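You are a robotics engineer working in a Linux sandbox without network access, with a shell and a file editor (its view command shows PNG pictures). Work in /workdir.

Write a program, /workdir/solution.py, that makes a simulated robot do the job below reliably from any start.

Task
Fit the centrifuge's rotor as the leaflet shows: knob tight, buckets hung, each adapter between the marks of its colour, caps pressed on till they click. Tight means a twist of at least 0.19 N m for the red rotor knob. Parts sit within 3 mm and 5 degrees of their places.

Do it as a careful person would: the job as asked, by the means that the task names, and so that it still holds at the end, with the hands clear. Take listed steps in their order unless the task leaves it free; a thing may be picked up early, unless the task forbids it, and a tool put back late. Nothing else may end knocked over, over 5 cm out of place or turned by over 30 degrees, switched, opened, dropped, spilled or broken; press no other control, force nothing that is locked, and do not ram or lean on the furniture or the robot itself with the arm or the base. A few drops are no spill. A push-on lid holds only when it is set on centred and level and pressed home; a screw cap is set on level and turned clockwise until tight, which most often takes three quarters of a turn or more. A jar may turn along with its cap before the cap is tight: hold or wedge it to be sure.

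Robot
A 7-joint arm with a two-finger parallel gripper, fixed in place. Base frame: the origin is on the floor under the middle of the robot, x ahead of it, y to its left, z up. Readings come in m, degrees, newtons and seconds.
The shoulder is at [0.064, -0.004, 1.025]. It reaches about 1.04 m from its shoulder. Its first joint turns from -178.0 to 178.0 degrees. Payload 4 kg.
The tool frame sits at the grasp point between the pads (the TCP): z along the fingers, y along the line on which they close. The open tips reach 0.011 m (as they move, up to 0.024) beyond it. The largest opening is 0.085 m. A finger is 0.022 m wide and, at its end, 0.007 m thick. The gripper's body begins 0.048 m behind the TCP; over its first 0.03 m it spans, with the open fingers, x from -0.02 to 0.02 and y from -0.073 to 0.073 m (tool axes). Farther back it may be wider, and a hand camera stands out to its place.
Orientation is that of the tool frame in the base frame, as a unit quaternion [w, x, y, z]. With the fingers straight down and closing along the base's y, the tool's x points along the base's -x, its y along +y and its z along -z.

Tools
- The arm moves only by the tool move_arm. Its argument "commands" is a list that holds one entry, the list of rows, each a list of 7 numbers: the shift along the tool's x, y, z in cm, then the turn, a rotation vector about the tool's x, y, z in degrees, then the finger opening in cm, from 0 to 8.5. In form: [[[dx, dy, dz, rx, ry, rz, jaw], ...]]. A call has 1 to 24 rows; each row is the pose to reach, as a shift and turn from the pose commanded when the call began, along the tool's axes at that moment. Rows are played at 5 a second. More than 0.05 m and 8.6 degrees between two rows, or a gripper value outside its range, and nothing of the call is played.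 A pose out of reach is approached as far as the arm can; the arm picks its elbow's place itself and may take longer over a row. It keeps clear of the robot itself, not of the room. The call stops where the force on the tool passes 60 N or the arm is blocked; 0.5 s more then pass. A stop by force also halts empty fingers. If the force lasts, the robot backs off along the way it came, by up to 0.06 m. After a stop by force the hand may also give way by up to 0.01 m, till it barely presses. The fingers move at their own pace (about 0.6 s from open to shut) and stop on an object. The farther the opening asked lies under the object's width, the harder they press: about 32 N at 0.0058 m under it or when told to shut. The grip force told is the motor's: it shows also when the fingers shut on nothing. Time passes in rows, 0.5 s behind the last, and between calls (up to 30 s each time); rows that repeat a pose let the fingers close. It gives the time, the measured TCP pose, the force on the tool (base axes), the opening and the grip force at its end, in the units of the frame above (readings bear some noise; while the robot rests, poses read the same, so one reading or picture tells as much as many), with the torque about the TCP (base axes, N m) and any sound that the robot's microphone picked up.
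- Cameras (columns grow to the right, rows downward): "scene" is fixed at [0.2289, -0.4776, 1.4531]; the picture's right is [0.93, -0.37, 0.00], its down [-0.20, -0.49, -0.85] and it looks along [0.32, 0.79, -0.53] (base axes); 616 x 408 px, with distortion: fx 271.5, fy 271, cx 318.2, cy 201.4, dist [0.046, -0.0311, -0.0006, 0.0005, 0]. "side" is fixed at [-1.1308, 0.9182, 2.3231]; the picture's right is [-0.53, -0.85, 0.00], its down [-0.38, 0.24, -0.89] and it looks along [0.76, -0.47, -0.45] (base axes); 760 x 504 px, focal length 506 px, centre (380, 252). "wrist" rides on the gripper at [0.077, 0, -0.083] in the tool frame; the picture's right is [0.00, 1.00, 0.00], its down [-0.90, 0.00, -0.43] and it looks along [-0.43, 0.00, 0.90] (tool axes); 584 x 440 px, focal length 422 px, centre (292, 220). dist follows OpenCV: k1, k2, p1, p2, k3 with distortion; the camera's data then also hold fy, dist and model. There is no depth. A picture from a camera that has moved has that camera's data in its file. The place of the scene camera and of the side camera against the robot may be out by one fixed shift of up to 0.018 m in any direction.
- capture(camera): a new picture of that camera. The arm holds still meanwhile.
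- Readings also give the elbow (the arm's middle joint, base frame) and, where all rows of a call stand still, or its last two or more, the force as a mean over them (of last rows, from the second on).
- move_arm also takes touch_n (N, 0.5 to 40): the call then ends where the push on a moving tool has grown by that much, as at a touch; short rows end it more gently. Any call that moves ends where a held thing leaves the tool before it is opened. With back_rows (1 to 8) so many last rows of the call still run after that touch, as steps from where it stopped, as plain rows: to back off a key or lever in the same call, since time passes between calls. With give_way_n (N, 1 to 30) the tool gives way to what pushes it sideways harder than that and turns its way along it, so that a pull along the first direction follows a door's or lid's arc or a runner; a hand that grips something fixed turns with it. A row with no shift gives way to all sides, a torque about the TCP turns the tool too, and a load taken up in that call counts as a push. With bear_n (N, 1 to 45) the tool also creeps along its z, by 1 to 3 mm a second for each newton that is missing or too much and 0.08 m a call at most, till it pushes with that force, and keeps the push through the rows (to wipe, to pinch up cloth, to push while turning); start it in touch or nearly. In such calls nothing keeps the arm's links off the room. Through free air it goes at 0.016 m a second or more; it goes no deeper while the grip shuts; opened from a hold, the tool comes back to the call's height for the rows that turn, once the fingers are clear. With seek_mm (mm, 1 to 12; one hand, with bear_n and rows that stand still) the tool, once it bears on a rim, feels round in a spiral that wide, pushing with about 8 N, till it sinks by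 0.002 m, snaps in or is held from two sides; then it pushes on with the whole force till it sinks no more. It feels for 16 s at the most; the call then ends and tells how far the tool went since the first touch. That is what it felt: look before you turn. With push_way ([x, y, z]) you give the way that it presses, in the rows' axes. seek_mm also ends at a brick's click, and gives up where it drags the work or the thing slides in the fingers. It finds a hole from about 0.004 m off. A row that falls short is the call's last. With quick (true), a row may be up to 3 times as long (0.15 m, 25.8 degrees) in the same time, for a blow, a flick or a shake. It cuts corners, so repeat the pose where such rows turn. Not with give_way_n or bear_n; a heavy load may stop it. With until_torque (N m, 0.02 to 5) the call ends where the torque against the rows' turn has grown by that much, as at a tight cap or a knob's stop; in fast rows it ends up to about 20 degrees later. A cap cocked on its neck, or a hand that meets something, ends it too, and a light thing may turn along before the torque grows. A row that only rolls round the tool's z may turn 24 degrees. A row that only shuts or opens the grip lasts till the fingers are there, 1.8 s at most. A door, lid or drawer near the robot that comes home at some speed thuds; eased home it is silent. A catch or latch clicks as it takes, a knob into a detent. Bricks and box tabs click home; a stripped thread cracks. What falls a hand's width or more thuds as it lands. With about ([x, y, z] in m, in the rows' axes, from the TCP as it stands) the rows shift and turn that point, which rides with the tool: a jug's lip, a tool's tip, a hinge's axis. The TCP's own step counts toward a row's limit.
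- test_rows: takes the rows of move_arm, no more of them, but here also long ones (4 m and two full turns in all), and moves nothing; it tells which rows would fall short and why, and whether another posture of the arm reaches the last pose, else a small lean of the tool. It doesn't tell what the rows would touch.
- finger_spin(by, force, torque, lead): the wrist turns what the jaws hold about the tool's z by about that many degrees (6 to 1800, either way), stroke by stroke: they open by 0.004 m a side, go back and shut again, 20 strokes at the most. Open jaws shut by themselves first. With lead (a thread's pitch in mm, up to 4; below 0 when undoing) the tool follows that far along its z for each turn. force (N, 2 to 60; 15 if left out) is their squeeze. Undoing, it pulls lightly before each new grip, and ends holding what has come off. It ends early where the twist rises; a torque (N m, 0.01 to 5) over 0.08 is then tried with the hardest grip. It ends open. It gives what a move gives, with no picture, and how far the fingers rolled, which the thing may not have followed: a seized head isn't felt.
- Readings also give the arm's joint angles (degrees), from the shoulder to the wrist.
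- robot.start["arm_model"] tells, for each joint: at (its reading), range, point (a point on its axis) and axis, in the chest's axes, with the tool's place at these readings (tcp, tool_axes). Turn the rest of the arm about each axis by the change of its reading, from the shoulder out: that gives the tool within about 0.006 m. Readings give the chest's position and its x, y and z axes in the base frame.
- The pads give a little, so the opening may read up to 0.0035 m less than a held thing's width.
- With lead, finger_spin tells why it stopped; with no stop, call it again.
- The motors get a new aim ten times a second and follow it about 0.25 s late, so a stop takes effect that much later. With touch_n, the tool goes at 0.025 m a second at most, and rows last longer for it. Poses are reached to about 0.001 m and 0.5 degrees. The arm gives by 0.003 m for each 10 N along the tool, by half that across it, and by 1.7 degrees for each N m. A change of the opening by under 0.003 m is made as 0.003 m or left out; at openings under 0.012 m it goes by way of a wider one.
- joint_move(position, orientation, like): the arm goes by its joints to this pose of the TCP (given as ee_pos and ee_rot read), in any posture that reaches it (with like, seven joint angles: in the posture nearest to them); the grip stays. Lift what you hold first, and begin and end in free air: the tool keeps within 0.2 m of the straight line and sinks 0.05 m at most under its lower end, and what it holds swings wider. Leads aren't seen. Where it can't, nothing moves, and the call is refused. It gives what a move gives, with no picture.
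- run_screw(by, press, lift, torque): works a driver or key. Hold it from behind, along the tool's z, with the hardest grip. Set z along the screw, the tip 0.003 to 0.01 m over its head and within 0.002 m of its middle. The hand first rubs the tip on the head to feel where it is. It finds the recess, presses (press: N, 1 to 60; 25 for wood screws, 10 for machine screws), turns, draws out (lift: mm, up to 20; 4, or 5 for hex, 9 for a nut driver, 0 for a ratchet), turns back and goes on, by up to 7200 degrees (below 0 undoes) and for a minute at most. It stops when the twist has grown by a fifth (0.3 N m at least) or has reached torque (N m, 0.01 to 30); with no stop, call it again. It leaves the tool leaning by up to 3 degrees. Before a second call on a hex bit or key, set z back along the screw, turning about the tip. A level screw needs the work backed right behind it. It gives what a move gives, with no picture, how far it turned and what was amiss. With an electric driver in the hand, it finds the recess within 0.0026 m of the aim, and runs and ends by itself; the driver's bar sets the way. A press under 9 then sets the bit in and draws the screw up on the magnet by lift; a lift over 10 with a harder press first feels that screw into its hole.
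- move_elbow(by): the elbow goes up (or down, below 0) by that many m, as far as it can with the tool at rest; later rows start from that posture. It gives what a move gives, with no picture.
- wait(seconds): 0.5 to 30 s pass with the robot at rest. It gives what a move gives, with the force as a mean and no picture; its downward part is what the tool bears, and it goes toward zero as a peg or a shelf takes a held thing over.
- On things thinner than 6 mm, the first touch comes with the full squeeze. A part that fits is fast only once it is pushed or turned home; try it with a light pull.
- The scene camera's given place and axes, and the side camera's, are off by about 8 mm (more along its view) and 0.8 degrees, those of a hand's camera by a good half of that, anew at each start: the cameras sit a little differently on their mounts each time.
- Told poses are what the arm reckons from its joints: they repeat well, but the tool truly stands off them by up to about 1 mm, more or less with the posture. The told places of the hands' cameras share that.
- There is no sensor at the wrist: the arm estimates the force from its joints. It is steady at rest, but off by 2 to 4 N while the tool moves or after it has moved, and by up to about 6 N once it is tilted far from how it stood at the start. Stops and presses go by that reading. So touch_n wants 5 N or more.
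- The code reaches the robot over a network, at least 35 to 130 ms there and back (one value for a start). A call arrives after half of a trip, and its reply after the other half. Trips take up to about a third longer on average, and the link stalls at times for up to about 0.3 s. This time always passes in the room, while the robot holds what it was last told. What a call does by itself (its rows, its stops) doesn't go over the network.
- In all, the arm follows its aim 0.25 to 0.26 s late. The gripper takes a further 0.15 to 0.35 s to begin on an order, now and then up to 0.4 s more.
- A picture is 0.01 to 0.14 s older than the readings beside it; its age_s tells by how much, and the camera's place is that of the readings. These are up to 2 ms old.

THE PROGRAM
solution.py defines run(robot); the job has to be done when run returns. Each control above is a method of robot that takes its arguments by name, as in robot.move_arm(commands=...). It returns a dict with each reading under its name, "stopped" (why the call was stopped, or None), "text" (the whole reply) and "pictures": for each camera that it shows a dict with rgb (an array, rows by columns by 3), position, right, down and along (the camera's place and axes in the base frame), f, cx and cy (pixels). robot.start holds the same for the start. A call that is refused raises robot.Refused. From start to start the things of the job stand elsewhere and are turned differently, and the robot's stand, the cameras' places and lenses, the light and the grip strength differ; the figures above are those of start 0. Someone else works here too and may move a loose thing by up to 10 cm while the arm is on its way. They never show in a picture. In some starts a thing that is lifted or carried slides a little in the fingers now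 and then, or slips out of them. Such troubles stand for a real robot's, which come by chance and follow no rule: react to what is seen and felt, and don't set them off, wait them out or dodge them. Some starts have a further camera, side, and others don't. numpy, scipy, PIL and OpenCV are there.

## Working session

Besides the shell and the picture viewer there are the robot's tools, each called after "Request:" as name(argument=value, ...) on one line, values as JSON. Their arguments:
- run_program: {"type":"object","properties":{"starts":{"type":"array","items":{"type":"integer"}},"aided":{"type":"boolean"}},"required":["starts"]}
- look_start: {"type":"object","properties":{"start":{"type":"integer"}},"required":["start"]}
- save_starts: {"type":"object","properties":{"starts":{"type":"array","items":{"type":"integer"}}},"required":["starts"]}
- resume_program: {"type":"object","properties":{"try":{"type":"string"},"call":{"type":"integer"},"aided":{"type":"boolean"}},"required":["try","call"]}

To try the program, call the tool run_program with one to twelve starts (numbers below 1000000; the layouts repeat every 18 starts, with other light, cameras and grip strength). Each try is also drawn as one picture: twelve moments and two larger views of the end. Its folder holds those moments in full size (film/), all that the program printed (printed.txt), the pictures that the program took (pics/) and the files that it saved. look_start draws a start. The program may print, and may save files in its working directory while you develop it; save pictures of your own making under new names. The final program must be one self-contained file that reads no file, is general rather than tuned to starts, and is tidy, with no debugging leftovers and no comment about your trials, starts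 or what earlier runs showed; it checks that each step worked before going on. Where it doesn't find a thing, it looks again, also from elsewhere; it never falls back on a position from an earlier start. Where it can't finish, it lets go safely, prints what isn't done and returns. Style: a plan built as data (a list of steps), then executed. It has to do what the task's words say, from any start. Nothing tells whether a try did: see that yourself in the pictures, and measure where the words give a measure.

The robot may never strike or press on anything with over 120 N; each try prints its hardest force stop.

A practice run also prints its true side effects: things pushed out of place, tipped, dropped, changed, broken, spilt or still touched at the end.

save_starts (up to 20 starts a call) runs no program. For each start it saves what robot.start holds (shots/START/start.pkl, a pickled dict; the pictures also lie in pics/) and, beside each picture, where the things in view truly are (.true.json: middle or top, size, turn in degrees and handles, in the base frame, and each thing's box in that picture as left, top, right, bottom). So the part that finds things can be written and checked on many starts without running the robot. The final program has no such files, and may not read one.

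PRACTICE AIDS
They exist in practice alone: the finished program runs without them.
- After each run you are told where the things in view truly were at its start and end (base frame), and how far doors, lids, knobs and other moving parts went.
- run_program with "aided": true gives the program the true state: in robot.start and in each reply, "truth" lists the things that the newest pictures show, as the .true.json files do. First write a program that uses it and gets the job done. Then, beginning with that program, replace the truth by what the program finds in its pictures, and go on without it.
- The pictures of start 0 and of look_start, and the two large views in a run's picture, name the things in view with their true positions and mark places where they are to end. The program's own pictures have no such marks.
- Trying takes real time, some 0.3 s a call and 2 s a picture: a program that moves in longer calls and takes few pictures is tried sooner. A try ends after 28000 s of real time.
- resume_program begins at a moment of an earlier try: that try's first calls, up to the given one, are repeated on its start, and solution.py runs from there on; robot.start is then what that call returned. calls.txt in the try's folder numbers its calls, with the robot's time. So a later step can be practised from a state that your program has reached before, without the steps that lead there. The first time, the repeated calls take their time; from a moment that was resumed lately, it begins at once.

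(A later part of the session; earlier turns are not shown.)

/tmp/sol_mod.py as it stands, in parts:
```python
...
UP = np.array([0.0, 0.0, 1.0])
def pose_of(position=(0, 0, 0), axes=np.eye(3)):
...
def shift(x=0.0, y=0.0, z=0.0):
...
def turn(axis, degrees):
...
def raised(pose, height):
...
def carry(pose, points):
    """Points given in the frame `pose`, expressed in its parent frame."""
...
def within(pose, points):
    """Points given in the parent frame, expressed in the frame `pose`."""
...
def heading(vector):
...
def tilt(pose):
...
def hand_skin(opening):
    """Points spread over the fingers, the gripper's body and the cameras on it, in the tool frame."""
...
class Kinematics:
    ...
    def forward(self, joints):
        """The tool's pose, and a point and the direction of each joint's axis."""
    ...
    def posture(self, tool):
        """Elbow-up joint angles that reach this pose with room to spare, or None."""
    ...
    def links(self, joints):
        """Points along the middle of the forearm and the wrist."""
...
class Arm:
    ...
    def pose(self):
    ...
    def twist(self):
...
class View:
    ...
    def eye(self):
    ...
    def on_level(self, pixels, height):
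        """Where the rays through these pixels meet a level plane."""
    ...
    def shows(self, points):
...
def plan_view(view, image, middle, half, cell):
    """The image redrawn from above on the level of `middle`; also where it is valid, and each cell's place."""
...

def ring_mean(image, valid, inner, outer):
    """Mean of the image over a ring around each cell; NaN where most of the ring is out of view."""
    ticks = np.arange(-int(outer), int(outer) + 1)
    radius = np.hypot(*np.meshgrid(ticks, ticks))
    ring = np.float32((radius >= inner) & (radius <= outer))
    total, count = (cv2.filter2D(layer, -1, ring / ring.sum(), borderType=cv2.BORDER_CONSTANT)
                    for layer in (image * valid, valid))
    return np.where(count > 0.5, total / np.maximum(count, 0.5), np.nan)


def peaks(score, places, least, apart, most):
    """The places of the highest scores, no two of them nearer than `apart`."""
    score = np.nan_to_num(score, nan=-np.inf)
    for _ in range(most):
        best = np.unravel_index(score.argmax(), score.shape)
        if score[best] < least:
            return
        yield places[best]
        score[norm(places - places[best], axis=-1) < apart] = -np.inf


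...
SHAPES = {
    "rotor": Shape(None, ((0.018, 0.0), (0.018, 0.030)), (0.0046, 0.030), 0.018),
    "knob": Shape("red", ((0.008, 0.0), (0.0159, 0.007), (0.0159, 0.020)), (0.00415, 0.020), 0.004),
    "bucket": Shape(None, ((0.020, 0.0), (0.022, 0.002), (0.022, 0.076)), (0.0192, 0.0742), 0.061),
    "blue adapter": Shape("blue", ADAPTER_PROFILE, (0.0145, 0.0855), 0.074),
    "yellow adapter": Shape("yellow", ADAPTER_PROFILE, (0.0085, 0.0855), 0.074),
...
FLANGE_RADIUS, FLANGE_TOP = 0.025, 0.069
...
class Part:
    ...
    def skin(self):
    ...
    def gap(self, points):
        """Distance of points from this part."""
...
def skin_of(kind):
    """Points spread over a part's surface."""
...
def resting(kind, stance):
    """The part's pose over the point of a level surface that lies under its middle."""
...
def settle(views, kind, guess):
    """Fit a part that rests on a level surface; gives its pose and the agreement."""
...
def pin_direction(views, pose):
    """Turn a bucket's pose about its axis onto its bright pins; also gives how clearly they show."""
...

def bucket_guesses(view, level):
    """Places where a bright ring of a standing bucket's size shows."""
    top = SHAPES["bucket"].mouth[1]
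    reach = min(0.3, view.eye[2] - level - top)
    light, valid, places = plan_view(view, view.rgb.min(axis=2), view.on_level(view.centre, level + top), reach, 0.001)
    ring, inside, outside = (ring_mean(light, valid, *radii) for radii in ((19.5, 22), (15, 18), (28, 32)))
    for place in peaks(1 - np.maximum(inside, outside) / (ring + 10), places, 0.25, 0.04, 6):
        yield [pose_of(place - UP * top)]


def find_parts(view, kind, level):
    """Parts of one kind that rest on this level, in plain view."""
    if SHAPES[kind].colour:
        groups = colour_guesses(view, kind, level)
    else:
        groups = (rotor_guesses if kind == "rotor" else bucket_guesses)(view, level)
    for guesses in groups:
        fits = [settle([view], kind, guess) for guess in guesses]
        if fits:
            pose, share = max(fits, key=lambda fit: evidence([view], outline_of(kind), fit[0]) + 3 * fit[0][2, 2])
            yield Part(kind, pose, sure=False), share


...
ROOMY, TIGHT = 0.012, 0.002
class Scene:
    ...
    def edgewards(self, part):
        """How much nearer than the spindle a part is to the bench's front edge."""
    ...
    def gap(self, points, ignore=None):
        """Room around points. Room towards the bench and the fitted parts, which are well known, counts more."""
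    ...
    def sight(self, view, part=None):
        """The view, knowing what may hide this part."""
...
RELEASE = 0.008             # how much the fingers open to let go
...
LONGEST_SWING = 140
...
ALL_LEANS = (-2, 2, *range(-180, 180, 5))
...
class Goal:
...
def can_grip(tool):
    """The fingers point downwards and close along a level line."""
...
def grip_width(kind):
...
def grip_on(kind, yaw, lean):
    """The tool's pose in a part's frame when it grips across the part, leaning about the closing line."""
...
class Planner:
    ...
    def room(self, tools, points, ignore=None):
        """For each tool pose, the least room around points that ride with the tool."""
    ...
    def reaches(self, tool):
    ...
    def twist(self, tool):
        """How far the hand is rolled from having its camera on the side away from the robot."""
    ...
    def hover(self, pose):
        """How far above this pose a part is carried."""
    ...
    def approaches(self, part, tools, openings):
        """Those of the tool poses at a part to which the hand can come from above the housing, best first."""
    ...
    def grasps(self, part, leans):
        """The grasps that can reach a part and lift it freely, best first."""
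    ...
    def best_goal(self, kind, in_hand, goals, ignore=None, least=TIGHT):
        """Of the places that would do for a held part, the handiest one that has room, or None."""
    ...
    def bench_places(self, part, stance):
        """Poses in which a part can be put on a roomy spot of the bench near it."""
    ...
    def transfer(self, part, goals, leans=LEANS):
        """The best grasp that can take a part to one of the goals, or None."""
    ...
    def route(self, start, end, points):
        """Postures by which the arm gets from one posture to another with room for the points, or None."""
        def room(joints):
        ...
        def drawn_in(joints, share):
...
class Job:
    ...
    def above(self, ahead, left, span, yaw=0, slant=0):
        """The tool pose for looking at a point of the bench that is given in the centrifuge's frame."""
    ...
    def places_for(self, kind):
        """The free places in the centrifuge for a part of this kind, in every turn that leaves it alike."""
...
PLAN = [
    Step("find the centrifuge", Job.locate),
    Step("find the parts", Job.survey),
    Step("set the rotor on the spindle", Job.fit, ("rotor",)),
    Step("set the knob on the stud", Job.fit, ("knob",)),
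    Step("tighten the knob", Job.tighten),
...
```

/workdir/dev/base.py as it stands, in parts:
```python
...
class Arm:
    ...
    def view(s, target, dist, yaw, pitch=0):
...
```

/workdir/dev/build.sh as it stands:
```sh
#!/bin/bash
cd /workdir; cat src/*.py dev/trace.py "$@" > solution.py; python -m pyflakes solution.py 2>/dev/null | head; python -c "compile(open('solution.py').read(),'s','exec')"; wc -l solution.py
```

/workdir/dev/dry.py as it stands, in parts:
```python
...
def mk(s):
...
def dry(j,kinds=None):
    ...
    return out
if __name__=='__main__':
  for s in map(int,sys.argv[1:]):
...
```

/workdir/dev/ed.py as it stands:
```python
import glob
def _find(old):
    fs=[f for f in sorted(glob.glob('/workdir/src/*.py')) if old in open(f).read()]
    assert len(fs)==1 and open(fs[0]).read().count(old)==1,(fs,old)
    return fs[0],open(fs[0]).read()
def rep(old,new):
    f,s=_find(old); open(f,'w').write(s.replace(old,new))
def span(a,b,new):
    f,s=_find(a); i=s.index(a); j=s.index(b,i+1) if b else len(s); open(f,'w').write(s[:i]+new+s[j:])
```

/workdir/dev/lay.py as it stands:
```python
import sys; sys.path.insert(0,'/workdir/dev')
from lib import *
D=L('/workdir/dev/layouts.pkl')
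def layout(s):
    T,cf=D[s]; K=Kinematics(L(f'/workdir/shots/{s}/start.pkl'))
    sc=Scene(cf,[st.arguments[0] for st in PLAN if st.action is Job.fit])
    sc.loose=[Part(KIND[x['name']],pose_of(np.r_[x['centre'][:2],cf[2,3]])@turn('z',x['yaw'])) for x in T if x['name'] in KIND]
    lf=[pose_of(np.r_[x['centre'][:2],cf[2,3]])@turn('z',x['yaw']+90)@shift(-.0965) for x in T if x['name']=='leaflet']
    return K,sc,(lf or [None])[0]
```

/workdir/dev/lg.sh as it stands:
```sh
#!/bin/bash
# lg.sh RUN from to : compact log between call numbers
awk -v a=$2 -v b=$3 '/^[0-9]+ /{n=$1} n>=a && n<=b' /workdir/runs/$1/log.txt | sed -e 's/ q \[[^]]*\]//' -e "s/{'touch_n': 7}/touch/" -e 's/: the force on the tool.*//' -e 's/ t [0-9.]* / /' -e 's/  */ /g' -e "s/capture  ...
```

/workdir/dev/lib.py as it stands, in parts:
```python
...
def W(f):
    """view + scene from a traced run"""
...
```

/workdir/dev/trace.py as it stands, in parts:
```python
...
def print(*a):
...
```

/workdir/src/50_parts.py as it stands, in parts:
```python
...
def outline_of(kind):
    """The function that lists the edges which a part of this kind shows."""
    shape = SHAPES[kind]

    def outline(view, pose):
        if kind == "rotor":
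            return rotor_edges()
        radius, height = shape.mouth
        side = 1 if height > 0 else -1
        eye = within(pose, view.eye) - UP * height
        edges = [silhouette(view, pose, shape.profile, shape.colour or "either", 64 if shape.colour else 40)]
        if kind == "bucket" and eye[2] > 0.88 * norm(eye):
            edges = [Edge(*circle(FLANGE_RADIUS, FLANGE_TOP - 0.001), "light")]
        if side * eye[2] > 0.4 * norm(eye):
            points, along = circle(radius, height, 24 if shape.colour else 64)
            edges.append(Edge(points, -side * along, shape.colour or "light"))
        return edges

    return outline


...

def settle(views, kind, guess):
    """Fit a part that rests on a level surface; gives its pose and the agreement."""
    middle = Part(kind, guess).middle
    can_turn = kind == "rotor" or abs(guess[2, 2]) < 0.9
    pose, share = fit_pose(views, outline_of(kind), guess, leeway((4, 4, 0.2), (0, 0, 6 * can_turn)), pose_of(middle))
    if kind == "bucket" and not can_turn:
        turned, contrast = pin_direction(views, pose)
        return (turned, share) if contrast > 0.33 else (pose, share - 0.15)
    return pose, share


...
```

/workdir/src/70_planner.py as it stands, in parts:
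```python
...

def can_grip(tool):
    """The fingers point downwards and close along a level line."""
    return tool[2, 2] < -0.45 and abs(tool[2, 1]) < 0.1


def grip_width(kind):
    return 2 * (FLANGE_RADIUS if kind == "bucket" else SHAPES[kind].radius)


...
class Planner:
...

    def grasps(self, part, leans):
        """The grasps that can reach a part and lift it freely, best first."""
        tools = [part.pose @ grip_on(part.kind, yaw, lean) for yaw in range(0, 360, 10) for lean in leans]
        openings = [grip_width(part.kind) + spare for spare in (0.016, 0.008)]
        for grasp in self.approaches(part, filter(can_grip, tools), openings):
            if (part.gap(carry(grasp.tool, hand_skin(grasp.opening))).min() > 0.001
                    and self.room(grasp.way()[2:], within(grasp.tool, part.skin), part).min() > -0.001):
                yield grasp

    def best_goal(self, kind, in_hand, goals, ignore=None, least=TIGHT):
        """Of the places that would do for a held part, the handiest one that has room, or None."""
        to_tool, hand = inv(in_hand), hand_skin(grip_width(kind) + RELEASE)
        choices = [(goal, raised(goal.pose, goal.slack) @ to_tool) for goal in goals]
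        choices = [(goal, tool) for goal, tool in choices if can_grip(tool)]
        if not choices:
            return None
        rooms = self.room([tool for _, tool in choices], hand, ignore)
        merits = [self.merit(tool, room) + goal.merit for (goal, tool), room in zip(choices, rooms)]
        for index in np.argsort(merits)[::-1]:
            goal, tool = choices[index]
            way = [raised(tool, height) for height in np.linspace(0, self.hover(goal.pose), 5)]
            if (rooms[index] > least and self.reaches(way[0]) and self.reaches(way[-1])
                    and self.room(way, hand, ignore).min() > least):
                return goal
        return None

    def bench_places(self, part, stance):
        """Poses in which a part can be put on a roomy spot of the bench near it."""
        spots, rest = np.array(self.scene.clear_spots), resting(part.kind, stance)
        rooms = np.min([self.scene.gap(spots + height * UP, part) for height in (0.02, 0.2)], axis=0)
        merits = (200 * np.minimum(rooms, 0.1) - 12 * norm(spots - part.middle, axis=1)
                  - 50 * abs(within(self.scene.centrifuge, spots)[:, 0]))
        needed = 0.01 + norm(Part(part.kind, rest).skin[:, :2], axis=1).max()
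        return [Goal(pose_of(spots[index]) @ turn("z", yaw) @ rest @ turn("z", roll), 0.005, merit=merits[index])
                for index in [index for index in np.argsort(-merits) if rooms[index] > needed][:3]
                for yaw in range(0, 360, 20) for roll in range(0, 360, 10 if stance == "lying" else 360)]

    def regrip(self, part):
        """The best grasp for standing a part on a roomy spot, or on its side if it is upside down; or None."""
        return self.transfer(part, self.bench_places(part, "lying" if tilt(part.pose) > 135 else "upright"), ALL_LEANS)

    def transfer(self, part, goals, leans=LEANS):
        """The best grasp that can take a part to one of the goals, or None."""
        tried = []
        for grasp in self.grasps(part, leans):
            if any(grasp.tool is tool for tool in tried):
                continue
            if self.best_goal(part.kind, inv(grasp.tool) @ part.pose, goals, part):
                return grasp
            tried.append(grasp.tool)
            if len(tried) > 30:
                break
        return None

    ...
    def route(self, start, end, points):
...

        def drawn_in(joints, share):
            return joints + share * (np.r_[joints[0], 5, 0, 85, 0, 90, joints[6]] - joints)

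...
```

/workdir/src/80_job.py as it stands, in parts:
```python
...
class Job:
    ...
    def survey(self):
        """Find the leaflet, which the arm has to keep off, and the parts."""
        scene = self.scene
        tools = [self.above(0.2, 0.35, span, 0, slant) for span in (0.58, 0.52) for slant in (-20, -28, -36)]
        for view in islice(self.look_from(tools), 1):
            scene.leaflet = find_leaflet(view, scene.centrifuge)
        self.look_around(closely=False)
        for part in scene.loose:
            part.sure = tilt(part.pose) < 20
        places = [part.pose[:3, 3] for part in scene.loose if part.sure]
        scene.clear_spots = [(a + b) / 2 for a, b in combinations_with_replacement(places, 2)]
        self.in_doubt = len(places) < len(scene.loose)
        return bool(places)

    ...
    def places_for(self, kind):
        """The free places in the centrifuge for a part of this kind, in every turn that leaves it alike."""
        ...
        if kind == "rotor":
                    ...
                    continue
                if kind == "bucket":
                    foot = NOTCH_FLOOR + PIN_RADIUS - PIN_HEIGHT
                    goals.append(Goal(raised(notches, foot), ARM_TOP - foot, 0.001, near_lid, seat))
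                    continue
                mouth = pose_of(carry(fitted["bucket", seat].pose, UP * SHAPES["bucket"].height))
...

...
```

View /workdir/v/a.png

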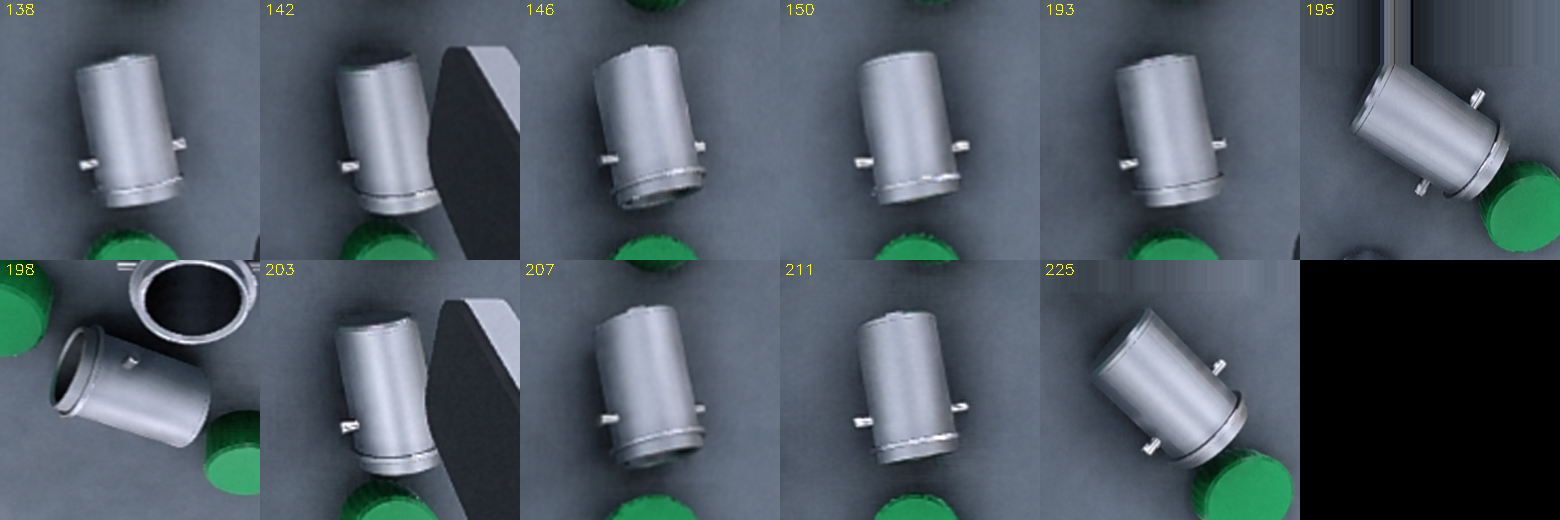

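```bash
cd /workdir && dev/lg.sh 019_start22 293 295 | grep -v loose;  dev/lg.sh 019_start25 353 355 | grep -v loose; cat >> dev/dry.py <<'E'
def at(run,n):
    v=W(f'/workdir/runs/{run}/{n:04d}.pkl'); j=mk(int(run.split('start')[1])%18); j.scene=v.scene; j.planner=Planner(j.kinematics,v.scene)
    j.held=v.d['held'] and Part(*v.d['held']); return v,j,j.planner
E
cat > /tmp/a.py <<'E'
import sys; sys.path.insert(0,'/workdir/dev')
from dry import *
for run,n in (('019_start22',294),('019_start25',354)):
    v,j,P=at(run,n); held=j.held
    g=P.best_goal(held.kind,held.pose,j.places_for(held.kind))
    tool=raised(g.pose,P.hover(g.pose))@inv(held.pose); q=j.kinematics.posture(tool)
    pts=np.vstack([hand_skin(round(v.d['w'],3)),held.skin])
    print(g.seat,v.d['q'],q,P.twist(tool)); print(P.route(v.d['q'],q,pts))
    for x in np.linspace(v.d['q'],q,6): print(P.room([j.kinematics.forward(x)[0]],pts),j.scene.gap(j.kinematics.links(x)).min())
    x=v.d['q']
    for x in np.linspace(x,np.r_[x[0], 5, 0, 85, 0, 90, x[6]],21)[:7]: print('in',P.room([j.kinematics.forward(x)[0]],pts),j.scene.gap(j.kinematics.links(x)).min())
E
OMP_NUM_THREADS=1 python /tmp/a.py
```

```text
293 joint_move [0.3347, 0.3467, 0.9724] F [-1.0, -0.3, 0.3] M 0.14 w 0.0852 
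294 cap
 inspect ('rotor', None) 1.0 [ 0.4 -0.3 93. -0. 0. 90.1]
 inspect ('knob', None) 0.98 [ -0.1 0.1 122.9 0. -0. -0. ]
 inspect ('bucket', 0) 0.72 [ -0.2 61.4 50.1 0. 0. -89.8]
 inspect ('bucket', 2) 0.56 [ 1.3 -62.5 51.1 -0. -0. -89.8]
 inspect ('bucket', 1) 0.54 [-61.4 -1.1 50.4 -0. 0. 0.7]
 inspect ('bucket', 3) 0.54 [ 62. 0.6 51. 0. -0. -179.9]
 inspect ('blue adapter', 3) 0.98 [ 62.9 1.1 54.4 -0. 0. 110.4]
 inspect ('blue adapter', 1) 1.0 [-62. -1. 54.3 -0. -0. -89.6]
 inspect ('yellow adapter', 2) 0.98 [ 1.7 -62.2 54.7 -0. -0. -89.6]
STEP put yellow adapter 2 between the yellow marks
 grasp yellow adapter [152. 210. 43.] merit 11.8 lean 0 twist 34 open 0.053 away [0. 0. 0.17]
PRINT put yellow adapter 2 between the yellow marks: there is no free way to a pose
295 joint_move [0.2339, 0.5907, 1.1325] F [-3.1, 0.4, -0.5] M -0.15 w 0.0852 
353 joint_move [0.3827, 0.2854, 0.9722] F [0.1, -0.2, -1.3] M 0.01 w 0.0853 
354 cap
 inspect ('rotor', None) 1.0 [-0.3 -0.2 92.7 0. -0. 88.8]
 inspect ('knob', None) 0.96 [ -0. 0.1 122.5 0. -0. 0. ]
 inspect ('bucket', 0) 0.69 [ 0.6 61.7 50.5 0. 0. -90.2]
 inspect ('bucket', 2) 0.6 [ -1.6 -62.5 50.3 -0. -0. -91.4]
 inspect ('bucket', 1) 0.51 [-62.4 0.7 50.8 0. 0. -1.1]
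 inspect ('blue adapter', 1) 1.0 [-62.1 0.9 54.1 0. -0. -79.7]
 inspect ('yellow adapter', 0) 0.98 [ 0.2 61.4 54.5 0. -0. -59.7]
 inspect ('yellow adapter', 2) 0.96 [ -1.3 -62.5 54.4 0. -0. -99.7]
 inspect ('cap', 3) 0.93 [ 62.1 -1.4 121.3 0. -0. -159.7]
STEP set cap 2 on
 grasp cap [-116. -379. 13.] merit 12.0 lean 0 twist 0 open 0.067 away [0. 0. 0.17]
 grasp cap [ 60. -160. 13.] None
 grasp cap [ 170. -182. 13.] merit 10.6 lean 10 twist 31 open 0.067 away [ 0.03 -0.01 0.17]
PRINT set cap 2 on: there is no free way to a pose
355 joint_move [0.2198, 0.4811, 1.1321] F [0.5, -0.8, -2.5] M -0.02 w 0.0853 
0 [ 50.2   8.1  -2.2 119.    3.1  27.6  -5.1] [52.9259 23.9166  0.     83.0519 -0.4325 71.9971  7.2113] 6.641511175864963
[array([52.9259, 23.9166,  0.    , 83.0519, -0.4325, 71.9971,  7.2113])]
[0.0438] 0.23601484386238872
[0.051] 0.24557866937358977
[0.0519] 0.2556500953768618
[0.0487] 0.24386481653588396
[0.0448] 0.2314447851549948
[0.04] 0.22103105250306185
in [0.0438] 0.23601484386238872
in [0.0445] 0.24309642017735908
in [0.0544] 0.2504265692018136
in [0.0547] 0.25799711229277666
in [0.0565] 0.26579967414301764
in [0.0555] 0.27382568923942774
in [0.0559] 0.2820664082670138
0 [ 39.6   6.6  -2.7 120.9   3.1  26.9  -5.1] [43.3178 27.8682  0.     90.9864  0.3832 62.1223 16.5048] 16.74581631510685
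[array([43.3178, 27.8682,  0.    , 90.9864,  0.3832, 62.1223, 16.5048])]
[0.0504] 0.23623891937428018
[0.0462] 0.23408785285206093
[0.0434] 0.23092253982555386
[0.0409] 0.2253705033519918
[0.0373] 0.2041554068842946
[0.0332] 0.18380754523971304
in [0.0504] 0.23623891937428018
in [0.0555] 0.24324764313262323
in [0.0616] 0.2505143310686905
in [0.0679] 0.2580305946222716
in [0.0747] 0.2657878367767138
in [0.0817] 0.27377725890914906
in [0.0891] 0.28198986759651423
```

```bash
cd /workdir && cat > /tmp/a.py <<'E'
import sys; sys.path.insert(0,'/workdir/dev')
from dry import *
for run,n,kind in (('019_start22',294,'yellow adapter'),('019_start25',354,'cap')):
    v,j,P=at(run,n)
    g=P.transfer([p for p in j.scene.loose if p.kind==kind][0],j.places_for(kind))
    q=j.kinematics.posture(g.top)
    pts=hand_skin(round(v.d['w'],3))
    print(v.d['q'],q); print(P.route(v.d['q'],q,pts))
    for x in np.linspace(v.d['q'],q,6): print(P.room([j.kinematics.forward(x)[0]],pts),j.scene.gap(j.kinematics.links(x)).min())
E
OMP_NUM_THREADS=1 python /tmp/a.py
```

```text
[ 50.2   8.1  -2.2 119.    3.1  27.6  -5.1] [65.5006 51.5682  0.     32.7313 -0.0009 93.7026 34.5063]
None
[0.0683] 0.23601484386238872
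[0.0824] 0.23314551796718255
[0.0418] 0.1808075859811689
[0.0033] 0.13784911451506832
[-0.0121] 0.11065234204485963
[0.0111] 0.11174918667318645
[ 39.6   6.6  -2.7 120.9   3.1  26.9  -5.1] [-10.1728  36.2862   0.      75.8757   0.0007  67.8308   0.1806]
[array([-10.1728,  36.2862,   0.    ,  75.8757,   0.0007,  67.8308,   0.1806])]
[0.0689] 0.23623891937428018
[0.0651] 0.23777392699553881
[0.0593] 0.23641014601376178
[0.062] 0.2409741784727061
[0.1277] 0.27436929537583793
[0.1975] 0.326431365115347
```

```bash
cd /workdir && cat > /tmp/e.py <<'E'
import sys; sys.path.insert(0,'/workdir/dev')
from ed import *
span("        def drawn_in(joints, share):",None,'''        def free(a, b):
            return all(room(joints) > needed
                       for joints in np.linspace(a, b, int(abs((b - a) * [3, 3, 3, 3, 2, 2, 1]).max() / 4) + 3))

        def detours(joints):
            folded = np.r_[joints[0], 5, 0, 85, 0, 90, joints[6]]
            stops = [joints + share * (folded - joints) + swing * np.eye(7)[0]
                     for share, swing in product((0, 0.15, 0.3, 0.6, 1), (0, 8, -8))]
            return [stop for stop in stops if free(joints, stop)]

        needed = min(ROOMY, room(start), room(end)) - 0.002
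        ways = [[start, end]]
        if not free(start, end):
            ways = [[start, *stops, end] for stops in product(detours(start), detours(end))]
        for way in sorted(ways, key=lambda way: norm(np.diff(way, axis=0), axis=1).sum()):
            if len(way) == 2 or free(way[1], way[2]):
                return [joints for a, b in zip(way, way[1:])
                        for joints in np.linspace(a, b, int(np.ceil(abs(b - a).max() / LONGEST_SWING)) + 1)[1:]] or [end]
        return None

''')
span("def can_grip(tool):","def grip_width",'''def can_grip(up):
    """For the vertical in the tool's axes: do the fingers point down and close level, with the camera off the ground?"""
    return (up[..., 2] < -0.45) & (abs(up[..., 1]) < 0.1) & (up[..., 0] > -0.66)


''')
rep('''    def grasps(self, part, leans):
        """The grasps that can reach a part and lift it freely, best first."""
        tools = [part.pose @ grip_on(part.kind, yaw, lean) for yaw in range(0, 360, 10) for lean in leans]
''','''    def grasps(self, part, goals, leans):
        """The grasps that can reach a part, lift it freely and hold it as one of the goals asks, best first."""
        ups = np.array([goal.pose[2, :3] for goal in goals])
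        grips = [grip_on(part.kind, yaw, lean) for yaw in range(0, 360, 10) for lean in leans]
        tools = [part.pose @ grip for grip in grips
                 if can_grip((part.pose @ grip)[2, :3]) and can_grip(ups @ grip[:3, :3]).any()]
''')
rep("self.approaches(part, filter(can_grip, tools), openings)","self.approaches(part, tools, openings)")
rep("for goal, tool in choices if can_grip(tool)]","for goal, tool in choices if can_grip(tool[2, :3])]")
rep("self.grasps(part, leans)","self.grasps(part, goals, leans)")
span('''    shape = SHAPES[kind]
    lean, height = {"upright"''',"def settle(",'''    pose = turn("y", {"upright": 0, "lying": 90, "inverted": 180}[stance]) @ shift(z=-SHAPES[kind].height / 2)
    return raised(pose, -carry(pose, skin_of(kind))[:, 2].min())


''')
rep("tools = [self.above(0.2, 0.35, span, 0, slant) for span in (0.58, 0.52) for slant in (-20, -28, -36)]","tools = [self.above(0.22, 0.35, 0.58, yaw, slant) for yaw in (20, 40, 60) for slant in (-20, -30)]")
E
python /tmp/e.py; cat > /tmp/a.py <<'E'
import sys; sys.path.insert(0,'/workdir/dev')
from dry import *
for run,n,kind,i in (('019_start22',294,'yellow adapter',0),('019_start25',354,'cap',2)):
    v,j,P=at(run,n)
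    g=P.transfer([p for p in j.scene.loose if p.kind==kind][i],j.places_for(kind))
    q=j.kinematics.posture(g.top)
    pts=hand_skin(round(v.d['w'],3)); t=time.time()
    print(v.d['q'],q); print(P.route(v.d['q'],q,pts),time.time()-t)
for run,n in (('019_start20',400),('019_start27',436)):
    v,j,P=at(run,n); t=time.time()
    for p in j.scene.loose: p.pose=pose_of(p.middle*[1,1,0]+UP*j.scene.bench)@resting('cap','inverted')
    print(dry(j,['cap']),time.time()-t)
E
OMP_NUM_THREADS=1 python /tmp/a.py
```

```text
[ 50.2   8.1  -2.2 119.    3.1  27.6  -5.1] [65.5006 51.5682  0.     32.7313 -0.0009 93.7026 34.5063]
[array([73.5006, 44.583 ,  0.    , 40.5716, -0.0008, 93.1472, 34.5063]), array([65.5006, 51.5682,  0.    , 32.7313, -0.0009, 93.7026, 34.5063])] 0.9025747776031494
[ 39.6   6.6  -2.7 120.9   3.1  26.9  -5.1] [ 17.3116  60.5384   0.      26.9874  -5.0579  89.3877 -26.8684]
[array([  9.3116,  43.8769,   0.    ,  44.3912,  -3.5405,  89.5714, -26.8684]), array([ 17.3116,  60.5384,   0.    ,  26.9874,  -5.0579,  89.3877, -26.8684])] 1.0060179233551025
['REGRIP(ca 7/30 lying)', 'DRAG(12/0 [-2. -4.])', 'DRAG(12/0 [-2. -4.])', 'DRAG(12/0 [-5. -0.])', 'REGRIP(ca 8/30 upright)', 'ca12/0'] 21.326508283615112
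['REGRIP(ca 6/30 lying)', 'DRAG(12/0 [-1. -5.])', 'REGRIP(ca 8/30 upright)', 'ca12/0'] 13.35674786567688
```

```bash
cd /workdir && cat > /tmp/e.py <<'E'
import sys; sys.path.insert(0,'/workdir/dev')
from ed import *
span("    def bench_places(","    def transfer(",'''    def bench_places(self, part, stance):
        """Poses in which a part can be put on a roomy spot of the bench near it, and be taken from its top again."""
        spots, rest = np.array(self.scene.clear_spots), resting(part.kind, stance)
        rooms = np.min([self.scene.gap(spots + height * UP, part) for height in (0.02, 0.2)], axis=0)
        merits = (200 * np.minimum(rooms, 0.1) - 12 * norm(spots - part.middle, axis=1)
                  - 50 * abs(within(self.scene.centrifuge, spots)[:, 0]))
        needed = 0.01 + norm(Part(part.kind, rest).skin[:, :2], axis=1).max()
        best = [index for index in np.argsort(-merits) if rooms[index] > needed][:3]
        goals, hand = [], hand_skin(grip_width(part.kind) + 2 * RELEASE)
        for index, yaw in product(best, range(0, 360, 20)):
            pose = pose_of(spots[index]) @ turn("z", yaw) @ rest
            next_tool = pose @ grip_on(part.kind, 180, 55)
            if stance != "lying":
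                goals.append(Goal(pose, 0.005, merit=merits[index]))
            elif self.reaches(next_tool) and self.room([next_tool], hand, part)[0] > 2 * TIGHT:
                goals += [Goal(pose @ turn("z", roll), 0.005, merit=merits[index]) for roll in range(0, 360, 10)]
        return goals

    def regrip(self, part):
        """The best grasp for standing a part on a roomy spot, or else for laying it down there handily; or None."""
        for stance in ("upright", "lying") if tilt(part.pose) > 20 else ("upright",):
            if (goals := self.bench_places(part, stance)) and (grasp := self.transfer(part, goals, ALL_LEANS)):
                return grasp
        return None

''')
E
python /tmp/e.py; cat > dev/fuzz.py <<'E'
"""random dropped parts: can the planner recover?"""
import sys; sys.path.insert(0,'/workdir/dev')
from dry import *
KINDS=[st.arguments[0] for st in PLAN if st.action is Job.fit]
def case(seed):
    r=np.random.default_rng(seed); s=int(r.choice([0,3,5,7,8,9,10,11,12,13,14])); j=mk(s); sc=j.scene; k=int(r.integers(1,14)); kind=KINDS[k]
    for kd in KINDS[:k]:
        g=max(j.places_for(kd),key=lambda g:g.merit); sc.fitted[kd,g.seat]=Part(kd,g.pose); sc.loose.remove([p for p in sc.loose if p.kind==kd][0])
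    ps=[p for p in sc.loose if p.kind==kind]; p=ps[r.integers(len(ps))]
    stance=r.choice(['lying','lying','upright'] if kind not in('cap','knob') else ['lying','inverted','inverted','upright'])
    home=p.pose[:3,3].copy()
    for _ in range(999):
        p.pose=pose_of(home+np.r_[r.normal(0,.06,2),0])@turn('z',r.uniform(0,360))@resting(kind,stance)
        if sc.gap(p.skin+.003*UP,p).min()>0 and sc.edgewards(p)<.19: break
    return j,p,k,(seed,s,kind,str(stance),(within(sc.centrifuge,p.middle)[:2]*1000).round(),round(heading((inv(sc.centrifuge)@p.pose)[:3,2])))
if __name__=='__main__':
  for seed in map(int,sys.argv[1:]):
    t=time.time(); j,p,k,d=case(seed)
    print(*d,' '.join(dry(j,[x for x in KINDS[k:] if x==p.kind])),round(time.time()-t),flush=True)
E
export OMP_NUM_THREADS=1; (timeout 550 python dev/fuzz.py $(seq 0 24) > /tmp/f0 & timeout 550 python dev/fuzz.py $(seq 25 49) > /tmp/f1; wait); cat /tmp/f0 /tmp/f1 | sed -e 's/ [a-z][a-z]1[0-2]\/[0-9]*\(\[[^]]*\]\)\?//g' -e 's/REGRIP/R/g'
```

```text
0 13 yellow adapter lying [129. 388.] -108 R(ye 5/30 upright) 2
1 9 blue adapter upright [-24. 354.] 139 1
2 13 bucket lying [-152. -262.] 175 R(bu 4/30 upright) 3
3 12 bucket lying [-158. -221.] -16 R(bu 8/30 upright) 7
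4 11 cap upright [ 110. -396.] 173 0
5 11 cap upright [ 151. -257.] 173 4
6 8 blue adapter lying [-145.  501.] -163 R(bl 6/50 upright) 1
7 14 yellow adapter upright [ -3. 356.] -50 1
8 11 bucket lying [ -70. -203.] -98 R(bu 8/30 upright) 1
9 8 cap inverted [  60. -209.] -154 DRAG(12/0 [-4. -2.]) DRAG(12/0 [-4. -2.]) R(ca 8/35 lying) R(ca 12/0 lying) R(ca 8/30 upright) 36
10 12 cap inverted [  54. -258.] 29 DRAG(10/15 [-5. -1.]) DRAG(12/0 [-5.  0.]) R(ca 5/60 lying) R(ca 7/30 upright) 28
11 3 bucket lying [  29. -361.] 13 R(bu 12/0 lying) R(bu 7/30 upright) 9
12 10 bucket upright [  54. -246.] 154 4
13 13 cap upright [ 131. -456.] 21 1
14 3 cap inverted [ -87. -447.] 119 R(ca 6/50 lying) R(ca 7/30 upright) 5
15 14 cap upright [-119. -354.] -50 DRAG(6/50 [7. 9.]) ca2/30 18
16 9 yellow adapter lying [ 72. 455.] -110 R(ye 6/50 upright) 2
17 12 cap lying [ -31. -228.] 28 R(ca 11/0 lying) R(ca 7/30 upright) 4
18 13 blue adapter upright [ 54. 188.] 21 bl2/10 3
19 10 blue adapter upright [ 48. 365.] 154 3
20 13 bucket lying [  39. -209.] 106 R(bu 6/20 lying) R(bu 4/30 upright) 3
21 7 cap inverted [-133. -233.] 93 R(ca 8/30 lying) R(ca 8/30 upright) DRAG(7/40 [-3. -4.]) 34
22 12 bucket lying [-104. -248.] 116 R(bu 12/0 lying) R(bu 1/40 upright) 2
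23 0 cap inverted [  53. -426.] 67 R(ca 6/50 lying) R(ca 7/30 upright) 7
24 8 bucket upright [ -80. -226.] 26 1
25 9 bucket lying [ 171. -285.] -123 R(ca 12/0 upright) R(bu 7/30 upright) 13
26 13 blue adapter lying [ 54. 405.] -108 R(bl 5/30 upright) 1
27 0 cap inverted [  84. -219.] 67 DRAG(12/0 [-2. -5.]) R(ca 7/30 lying) R(ca 7/30 upright) 20
28 11 cap upright [-177. -417.] 173 2
29 14 knob inverted [-28. 388.] 130 R(kn 5/55 lying) R(kn 0/30 upright) 3
30 3 bucket lying [ -59. -262.] -119 R(bu 7/30 upright) 3
31 10 cap lying [ -96. -434.] -158 R(ca 6/30 upright) 1
32 13 bucket lying [ -25. -250.] -154 R(bu 5/30 upright) 5
33 13 blue adapter lying [ 95. 243.] 171 R(bl 6/50 upright) 3
34 0 knob lying [ 40. 308.] 136 R(kn 6/30 upright) 1
35 3 bucket upright [  74. -301.] -61 1
36 8 bucket lying [ -44. -173.] -159 DRAG(10/15 [-0. -5.]) R(bu 5/50 upright) 15
37 3 cap inverted [-180. -319.] 119 R(ca 8/30 lying) R(ca 7/30 upright) 7
38 5 blue adapter lying [ 23. 393.] -65 R(bl 1/35 upright) 1
39 14 blue adapter lying [ 22. 251.] 164 R(bl 4/30 upright) 2
40 10 cap inverted [211. -92.] -26 FAIL cap 13
41 11 cap upright [  39. -324.] 173 1
42 0 cap inverted [-173. -354.] 67 R(ca 8/30 lying) R(ca 7/30 upright) 4
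43 9 yellow adapter lying [  8. 394.] 173 R(ye 6/50 upright) 2
44 11 bucket lying [  63. -225.] 8 bu9/20 R(bu 6/0 lying) R(bu 8/30 upright) 11
45 14 yellow adapter lying [ 87. 414.] 139 R(ye 6/30 upright) 2
46 9 cap lying [-117. -343.] -62 R(ca 8/30 upright) 2
47 3 cap upright [-188. -433.] -61 7
48 3 blue adapter lying [147. 326.] -166 R(bl 4/25 lying) R(bl 4/30 upright) 3
49 0 bucket upright [ -41. -303.] -113 1
```

```bash
cd /workdir && cat > /tmp/e.py <<'E'
import sys; sys.path.insert(0,'/workdir/dev')
from ed import *
span("def ring_mean(","def peaks(",'''def stencil_mean(image, valid, stencil):
    """Mean of the image over a stencil laid around each cell; NaN where most of the stencil is out of view."""
    total, count = (cv2.filter2D(layer, -1, np.float32(stencil / stencil.sum()), borderType=cv2.BORDER_CONSTANT)
                    for layer in (image * valid, valid))
    return np.where(count > 0.5, total / np.maximum(count, 0.5), np.nan)


def ring_mean(image, valid, inner, outer):
    ticks = np.arange(-int(outer), int(outer) + 1)
    radius = np.hypot(*np.meshgrid(ticks, ticks))
    return stencil_mean(image, valid, (radius >= inner) & (radius <= outer))


''')
span("def bucket_guesses(","def find_parts(",'''def bucket_guesses(view, level):
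    """Places where a standing bucket's bright ring shows, then those where a lying one's bright side does."""
    top, rest = SHAPES["bucket"].mouth[1], resting("bucket", "lying")
    reach, white = min(0.3, view.eye[2] - level - top), view.rgb.min(axis=2)
    light, valid, places = plan_view(view, white, view.on_level(view.centre, level + top), reach, 0.001)
    ring, inside, outside = (ring_mean(light, valid, *radii) for radii in ((19.5, 22), (15, 18), (28, 32)))
    for place in peaks(1 - np.maximum(inside, outside) / (ring + 10), places, 0.25, 0.04, 6):
        yield [pose_of(place - UP * top)]
    light, valid, places = plan_view(view, white, view.on_level(view.centre, level + FLANGE_RADIUS), reach, 0.002)
    millimetres, yaws, scores = np.arange(-52, 53, 2), range(0, 180, 10), []
    for yaw in yaws:
        spots = (millimetres + 1j * millimetres[:, None]) * np.exp(-1j * np.radians(yaw))
        beyond = np.maximum(abs(spots.real) - 38, abs(spots.imag) - 21)
        inside, outside = (stencil_mean(light, valid, abs(beyond - band) < 4) for band in (-6, 5))
        scores.append(np.nan_to_num(1 - outside / (inside + 1)))
    for place in peaks(np.max(scores, axis=0) * (view.gap(places) > 0.015), places, 0.2, 0.05, 4):
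        yaw = yaws[np.array(scores)[:, np.all(places == place, axis=-1)].argmax()]
        yield [pose_of(place - UP * FLANGE_RADIUS) @ turn("z", yaw + flip) @ rest for flip in (0, 180)]


''')
E
python /tmp/e.py; cat > /tmp/a.py <<'E'
import sys; sys.path.insert(0,'/workdir/dev')
from lib import *
import time
ims=[];lab=[]
for run,ns in (('019_start23',(138,140,142,144,146,148,150,152,193,203,207,211)),('019_start18',(22,25)),('019_start21',(22,25)),('019_start26',(22,25))):
  for n in ns:
    try: v=W(f'runs/{run}/{n:04d}.pkl')
    except FileNotFoundError: continue
    sc=v.scene; sc.loose=[]; t=time.time(); s=sc.sight(v)
    r=list(find_parts(s,'bucket',sc.bench))
    print(n,[(*(within(sc.centrifuge,p.middle)[:2]*1000).round().astype(int).tolist(),round(heading(p.pose[:3,2])),round(float(sh),2),round(float(s.shows(p.skin).mean()),1)) for p,sh in r if tilt(p.pose)>20],round(time.time()-t,1))
E
OMP_NUM_THREADS=1 python /tmp/a.py
```

```text
138 [(-29, -403, 51, 0.85, 1.0), (-170, -152, -49, 0.62, 0.8), (-18, -181, -146, 0.28, 1.0), (-236, -271, 40, 0.36, 0.6)] 1.1
140 [(230, 145, -49, 0.12, 0.8), (149, 80, -13, 0.11, 0.1), (-171, 163, 131, 0.43, 0.9), (-237, 314, -140, 0.38, 0.5)] 1.0
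142 [(-38, -407, 56, 0.6, 0.8), (-56, -179, -158, 0.25, 1.0), (-118, -427, -70, 0.43, 0.6), (-133, -349, -31, 0.26, 0.7)] 1.0
144 [(291, 39, 155, 0.19, 0.5), (5, 447, 9, 0.11, 0.5), (332, 493, 130, 0.0, 0.4), (-88, 444, 180, 0.0, 0.7)] 0.9
146 [(-30, -403, -128, 0.85, 1.0), (-281, -111, 129, 0.35, 0.6), (-264, 8, 91, 0.48, 0.6), (-392, -164, -90, 0.3, 0.5)] 1.1
148 [(-388, 276, 2, 0.29, 0.6), (-224, 87, 131, 0.59, 0.9), (-224, 34, 130, 0.44, 0.8), (36, 395, 3, 0.2, 1.0)] 0.9
150 [(-28, -403, 51, 0.72, 1.0), (-174, -268, -49, 0.62, 0.7), (-14, -170, -135, 0.33, 1.0), (-166, -144, -176, 0.17, 0.9)] 1.1
152 [(212, 337, -84, 0.33, 0.5), (181, 243, 12, 0.17, 0.8), (-242, 319, 33, 0.35, 0.9), (-173, 297, 130, 0.33, 0.7)] 0.8
193 [(-29, -403, 51, 0.82, 1.0), (-170, -148, 130, 0.54, 0.6), (-228, -166, -37, 0.39, 0.7), (-170, -197, -50, 0.47, 1.0)] 1.1
203 [(-36, -410, -118, 0.48, 0.7), (151, 67, 100, 0.0, 0.0), (-118, -429, -67, 0.42, 0.6), (200, -67, 70, 0.09, 0.7)] 1.3
207 [(-30, -402, -128, 0.88, 1.0), (-281, -110, -51, 0.35, 0.8), (-263, 9, -86, 0.45, 0.5), (-395, -161, -79, 0.58, 0.4)] 1.1
211 [(-28, -403, -129, 0.75, 1.0), (-167, -141, -177, 0.21, 1.0), (-167, -253, -74, 0.13, 0.6), (-260, -234, 149, 0.44, 0.4)] 0.9
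22 [(-231, 132, -90, 0.15, 0.6), (-171, 232, 128, 0.47, 1.0), (244, 268, -91, 0.25, 0.5), (-237, 370, -141, 0.33, 0.6)] 0.9
22 [(-226, 120, -88, 0.19, 0.7), (-237, 337, -139, 0.39, 0.5), (131, 224, -58, 0.2, 1.0), (148, 82, 169, 0.04, 0.1)] 0.9
22 [(245, 250, 90, 0.16, 0.4), (241, 142, 1, 0.15, 0.5), (-170, 150, 135, 0.42, 0.7), (-239, 311, 44, 0.41, 0.7)] 0.8
```

```bash
cd /workdir && cat > /tmp/e.py <<'E'
import sys; sys.path.insert(0,'/workdir/dev')
from ed import *
rep('''        inside, outside = (stencil_mean(light, valid, abs(beyond - band) < 4) for band in (-6, 5))
        scores.append(np.nan_to_num(1 - outside / (inside + 1)))
''','''        inside = stencil_mean(light, valid, abs(beyond + 6) < 4)
        outside = [stencil_mean(light, valid, (abs(beyond - 5) < 4) & (side * spots.imag > 0)) for side in (1, -1)]
        scores.append(np.nan_to_num(1 - np.fmax(*outside) / (inside + 1)))
''')
rep('''    if kind == "bucket" and not can_turn:
        turned, contrast = pin_direction(views, pose)
        return (turned, share) if contrast > 0.33 else (pose, share - 0.15)
''','''    if kind == "bucket":
        turned, contrast = (pose, 0) if can_turn else pin_direction(views, pose)
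        return (turned, share) if contrast > 0.33 else (pose, share - 0.15)
''')
rep("places, 0.2, 0.05, 4)","places, 0.15, 0.05, 4)")
E
python /tmp/e.py; OMP_NUM_THREADS=1 python /tmp/a.py;  awk '/^[0-9]+ /{n=$1} /STEP/{print n, $0}' runs/019_start23/log.txt | sed -n 8,14p; dev/lg.sh 019_start27 425 438 | grep -v share
```

```text
138 [(-187, -124, 110, -0.1, 0.4), (-239, -240, -138, 0.4, 0.5), (-29, -403, 52, 0.65, 1.0), (177, -53, -101, -0.13, 0.1)] 1.5
140 [(200, 75, 8, 0.1, 0.6), (-215, 133, -80, -0.06, 0.6), (232, 120, 15, -0.03, 0.6), (-240, 312, 46, 0.2, 0.6)] 1.5
142 [(-52, -429, 128, 0.38, 0.5), (150, 64, 110, -0.15, 0.0), (-8, -410, -172, 0.09, 0.8), (-119, -426, -115, 0.18, 0.7)] 1.4
144 [(-5, 439, -30, 0.04, 0.6), (-118, 151, -160, -0.09, 0.3), (151, -45, 170, -0.15, 0.0), (295, 22, -10, -0.15, 0.7)] 1.2
146 [(-266, 6, -90, 0.37, 0.5), (-395, -143, -140, -0.04, 0.4), (-286, -89, -38, 0.15, 0.5), (-25, -402, 51, 0.55, 1.0)] 1.3
148 [(-388, 253, -129, -0.01, 0.5), (-264, 90, 90, 0.44, 0.6), (-224, -67, -51, 0.2, 0.5), (32, 489, 80, -0.12, 1.0)] 1.2
150 [(-28, -403, 51, 0.57, 1.0), (-297, -302, -151, 0.25, 0.5), (-201, -259, 138, 0.14, 0.4), (178, -234, 71, -0.02, 0.6)] 1.4
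152 [(209, 310, -139, 0.22, 0.6), (196, 260, 7, -0.11, 0.6), (-202, 289, -58, -0.01, 0.5), (-275, 282, -111, 0.03, 0.5)] 1.2
193 [(-180, -126, 109, -0.04, 0.4), (-240, -242, 44, 0.45, 0.6), (-29, -403, 51, 0.67, 1.0), (177, -53, 78, -0.04, 0.1)] 1.5
203 [(-53, -429, 128, 0.32, 0.5), (-8, -429, -30, 0.27, 0.4), (151, 67, 110, -0.15, 0.0), (-117, -428, -112, 0.13, 0.6)] 1.5
207 [(-265, 7, -90, 0.4, 0.5), (-391, -142, -140, -0.04, 0.4), (-286, -88, -38, 0.1, 0.5), (-30, -402, -128, 0.72, 1.0)] 1.4
211 [(-28, -403, -129, 0.6, 1.0), (-295, -304, -150, 0.35, 0.5), (184, -240, 61, -0.01, 0.5), (-198, -260, -39, -0.06, 0.6)] 1.2
22 [(237, 247, -147, 0.03, 0.6), (-253, 286, -136, 0.1, 0.4), (-252, 179, -162, 0.06, 0.4), (243, 187, 41, 0.01, 0.4)] 1.1
22 [(-237, 116, -111, 0.03, 0.6), (-240, 306, 42, 0.5, 0.7), (195, 81, 10, -0.09, 0.6), (225, 125, 10, -0.15, 0.3)] 1.1
22 [(244, 223, 40, -0.1, 0.4), (-223, 138, -71, -0.05, 0.6), (243, 169, -129, -0.05, 0.6), (-170, 146, -45, 0.26, 0.5)] 1.1
152 STEP hang bucket 1
179 STEP hang bucket 2
213 STEP hang bucket 2
238 STEP hang bucket 3
264 STEP hang bucket 4
280 STEP hang bucket 4
296 STEP hang bucket 4
425 move_arm [0.5895, -0.1102, 0.7755] F [2.5, 1.9, -2.5] M 0.0 w 0.0508 
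426 move_arm [0.6926, -0.0273, 0.7755] F [1.4, 0.1, 0.9] M 0.06 w 0.0508 
427 move_arm [0.692, -0.0275, 0.9357] F [0.8, 0.7, -0.2] M 0.16 w 0.0508 
428 cap
 held cap in cf [ -1. -386.7 172.4 -0.3 -0.6 -38.8] in hand [ 0.1 -0.2 11. ] [-0.6 0.1]
429 joint_move [0.5645, 0.1636, 0.9438] F [0.5, 3.5, -0.1] M 0.07 w 0.004 thud the held thing left the tool; the commanded pose is now the 
PRINT set cap 4 on: the part slipped out of the fingers
430 joint_move [0.6122, 0.0203, 1.1319] F [4.1, 1.0, 0.1] M 0.19 w 0.0 
431 move_arm [0.6122, 0.0204, 1.1316] F [4.1, 1.0, 0.1] M 0.2 w 0.0848 
432 cap
 loose cap(191,-257) missing {}
433 joint_move [0.6864, 0.131, 0.9211] F [4.9, 2.1, 1.7] M 0.55 w 0.0848 
434 cap
435 joint_move [0.7534, 0.0963, 0.9217] F [3.7, 1.2, 0.0] M 0.53 w 0.0848 
436 cap
 examine cap [(np.float64(0.91), 76), (np.float64(0.93), 113), (np.float64(0.2), -56), (np.float64(0.13), -71)]
STEP set cap 4 on
 grasp cap [ 190. -258. 13.] None
437 joint_move [0.7704, 0.1955, 0.9631] F [1.3, 2.7, -0.1] M 0.11 w 0.0848 
438 move_arm [0.7703, 0.1955, 0.9628] F [1.4, 2.5, -0.1] M 0.11 w 0.0 
```

```bash
cd /workdir && cat > /tmp/e.py <<'E'
import sys; sys.path.insert(0,'/workdir/dev')
from ed import *
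rep("np.fmax(*outside)","np.maximum(*outside)")
rep("places, 0.15, 0.05, 4)","places, 0.2, 0.05, 5)")
E
python /tmp/e.py; OMP_NUM_THREADS=1 python /tmp/a.py; python dev/state.py 019_start23 264 > /tmp/s.py; cat > /tmp/x.py <<'E'
del PLAN[0]; del PLAN[1:]
_init5=Job.__init__
def _init6(self,robot,kinds): _init5(self,robot,kinds); self.in_doubt=True; self.scene.wanted['bucket']=1
Job.__init__=_init6
E
dev/build.sh /tmp/s.py /tmp/x.py
```

```text
138 [(-29, -403, 52, 0.65, 1.0), (-160, -172, 39, 0.02, 1.0), (-21, -177, 55, 0.13, 1.0), (-218, -289, -50, 0.52, 0.9)] 1.5
140 [(-217, 331, -50, 0.56, 0.9)] 1.3
142 [(-29, -403, -129, 0.66, 0.8), (-53, -196, 64, 0.13, 1.0)] 1.4
144 [(297, 30, -10, -0.15, 0.5), (242, 248, -157, 0.03, 0.8), (177, 63, -92, 0.03, 0.5)] 1.1
146 [(-25, -402, 51, 0.55, 1.0), (-281, -110, -39, 0.12, 0.8), (-243, 16, 178, -0.05, 1.0), (-224, -52, -50, 0.3, 0.8), (-191, -105, -49, 0.2, 1.0)] 1.5
148 [(-224, 70, -49, 0.38, 0.8), (43, 404, 0, 0.05, 1.0), (41, 481, 90, -0.1, 1.0)] 1.2
150 [(-28, -403, 51, 0.57, 1.0), (-174, -268, -49, 0.47, 0.7), (-15, -174, -142, 0.23, 1.0)] 1.4
152 [(-242, 319, 33, 0.2, 0.9)] 1.0
193 [(-29, -403, 51, 0.67, 1.0), (-158, -173, 40, 0.08, 1.0), (-218, -289, -50, 0.55, 0.9)] 1.4
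203 [(-29, -403, -129, 0.59, 0.8), (-117, -343, 25, 0.04, 0.8)] 1.5
207 [(-30, -402, -128, 0.72, 1.0), (-282, -108, -41, 0.12, 0.8), (-243, 18, 4, -0.07, 1.0), (-224, -50, -49, 0.31, 0.8), (-192, -103, -47, 0.1, 1.0)] 1.5
211 [(-28, -403, -129, 0.6, 1.0), (-165, -281, 1, -0.02, 0.9)] 1.0
22 [(-228, 130, 110, 0.08, 0.7), (-164, 240, 41, 0.05, 1.0), (-93, 241, -98, 0.3, 1.0)] 1.0
22 [(116, 226, 30, 0.05, 1.0), (-110, 157, 119, 0.11, 0.8), (-217, 121, -50, 0.26, 0.7), (157, 185, -161, 0.16, 0.7)] 1.0
22 [] 0.9
1771 solution.py
```

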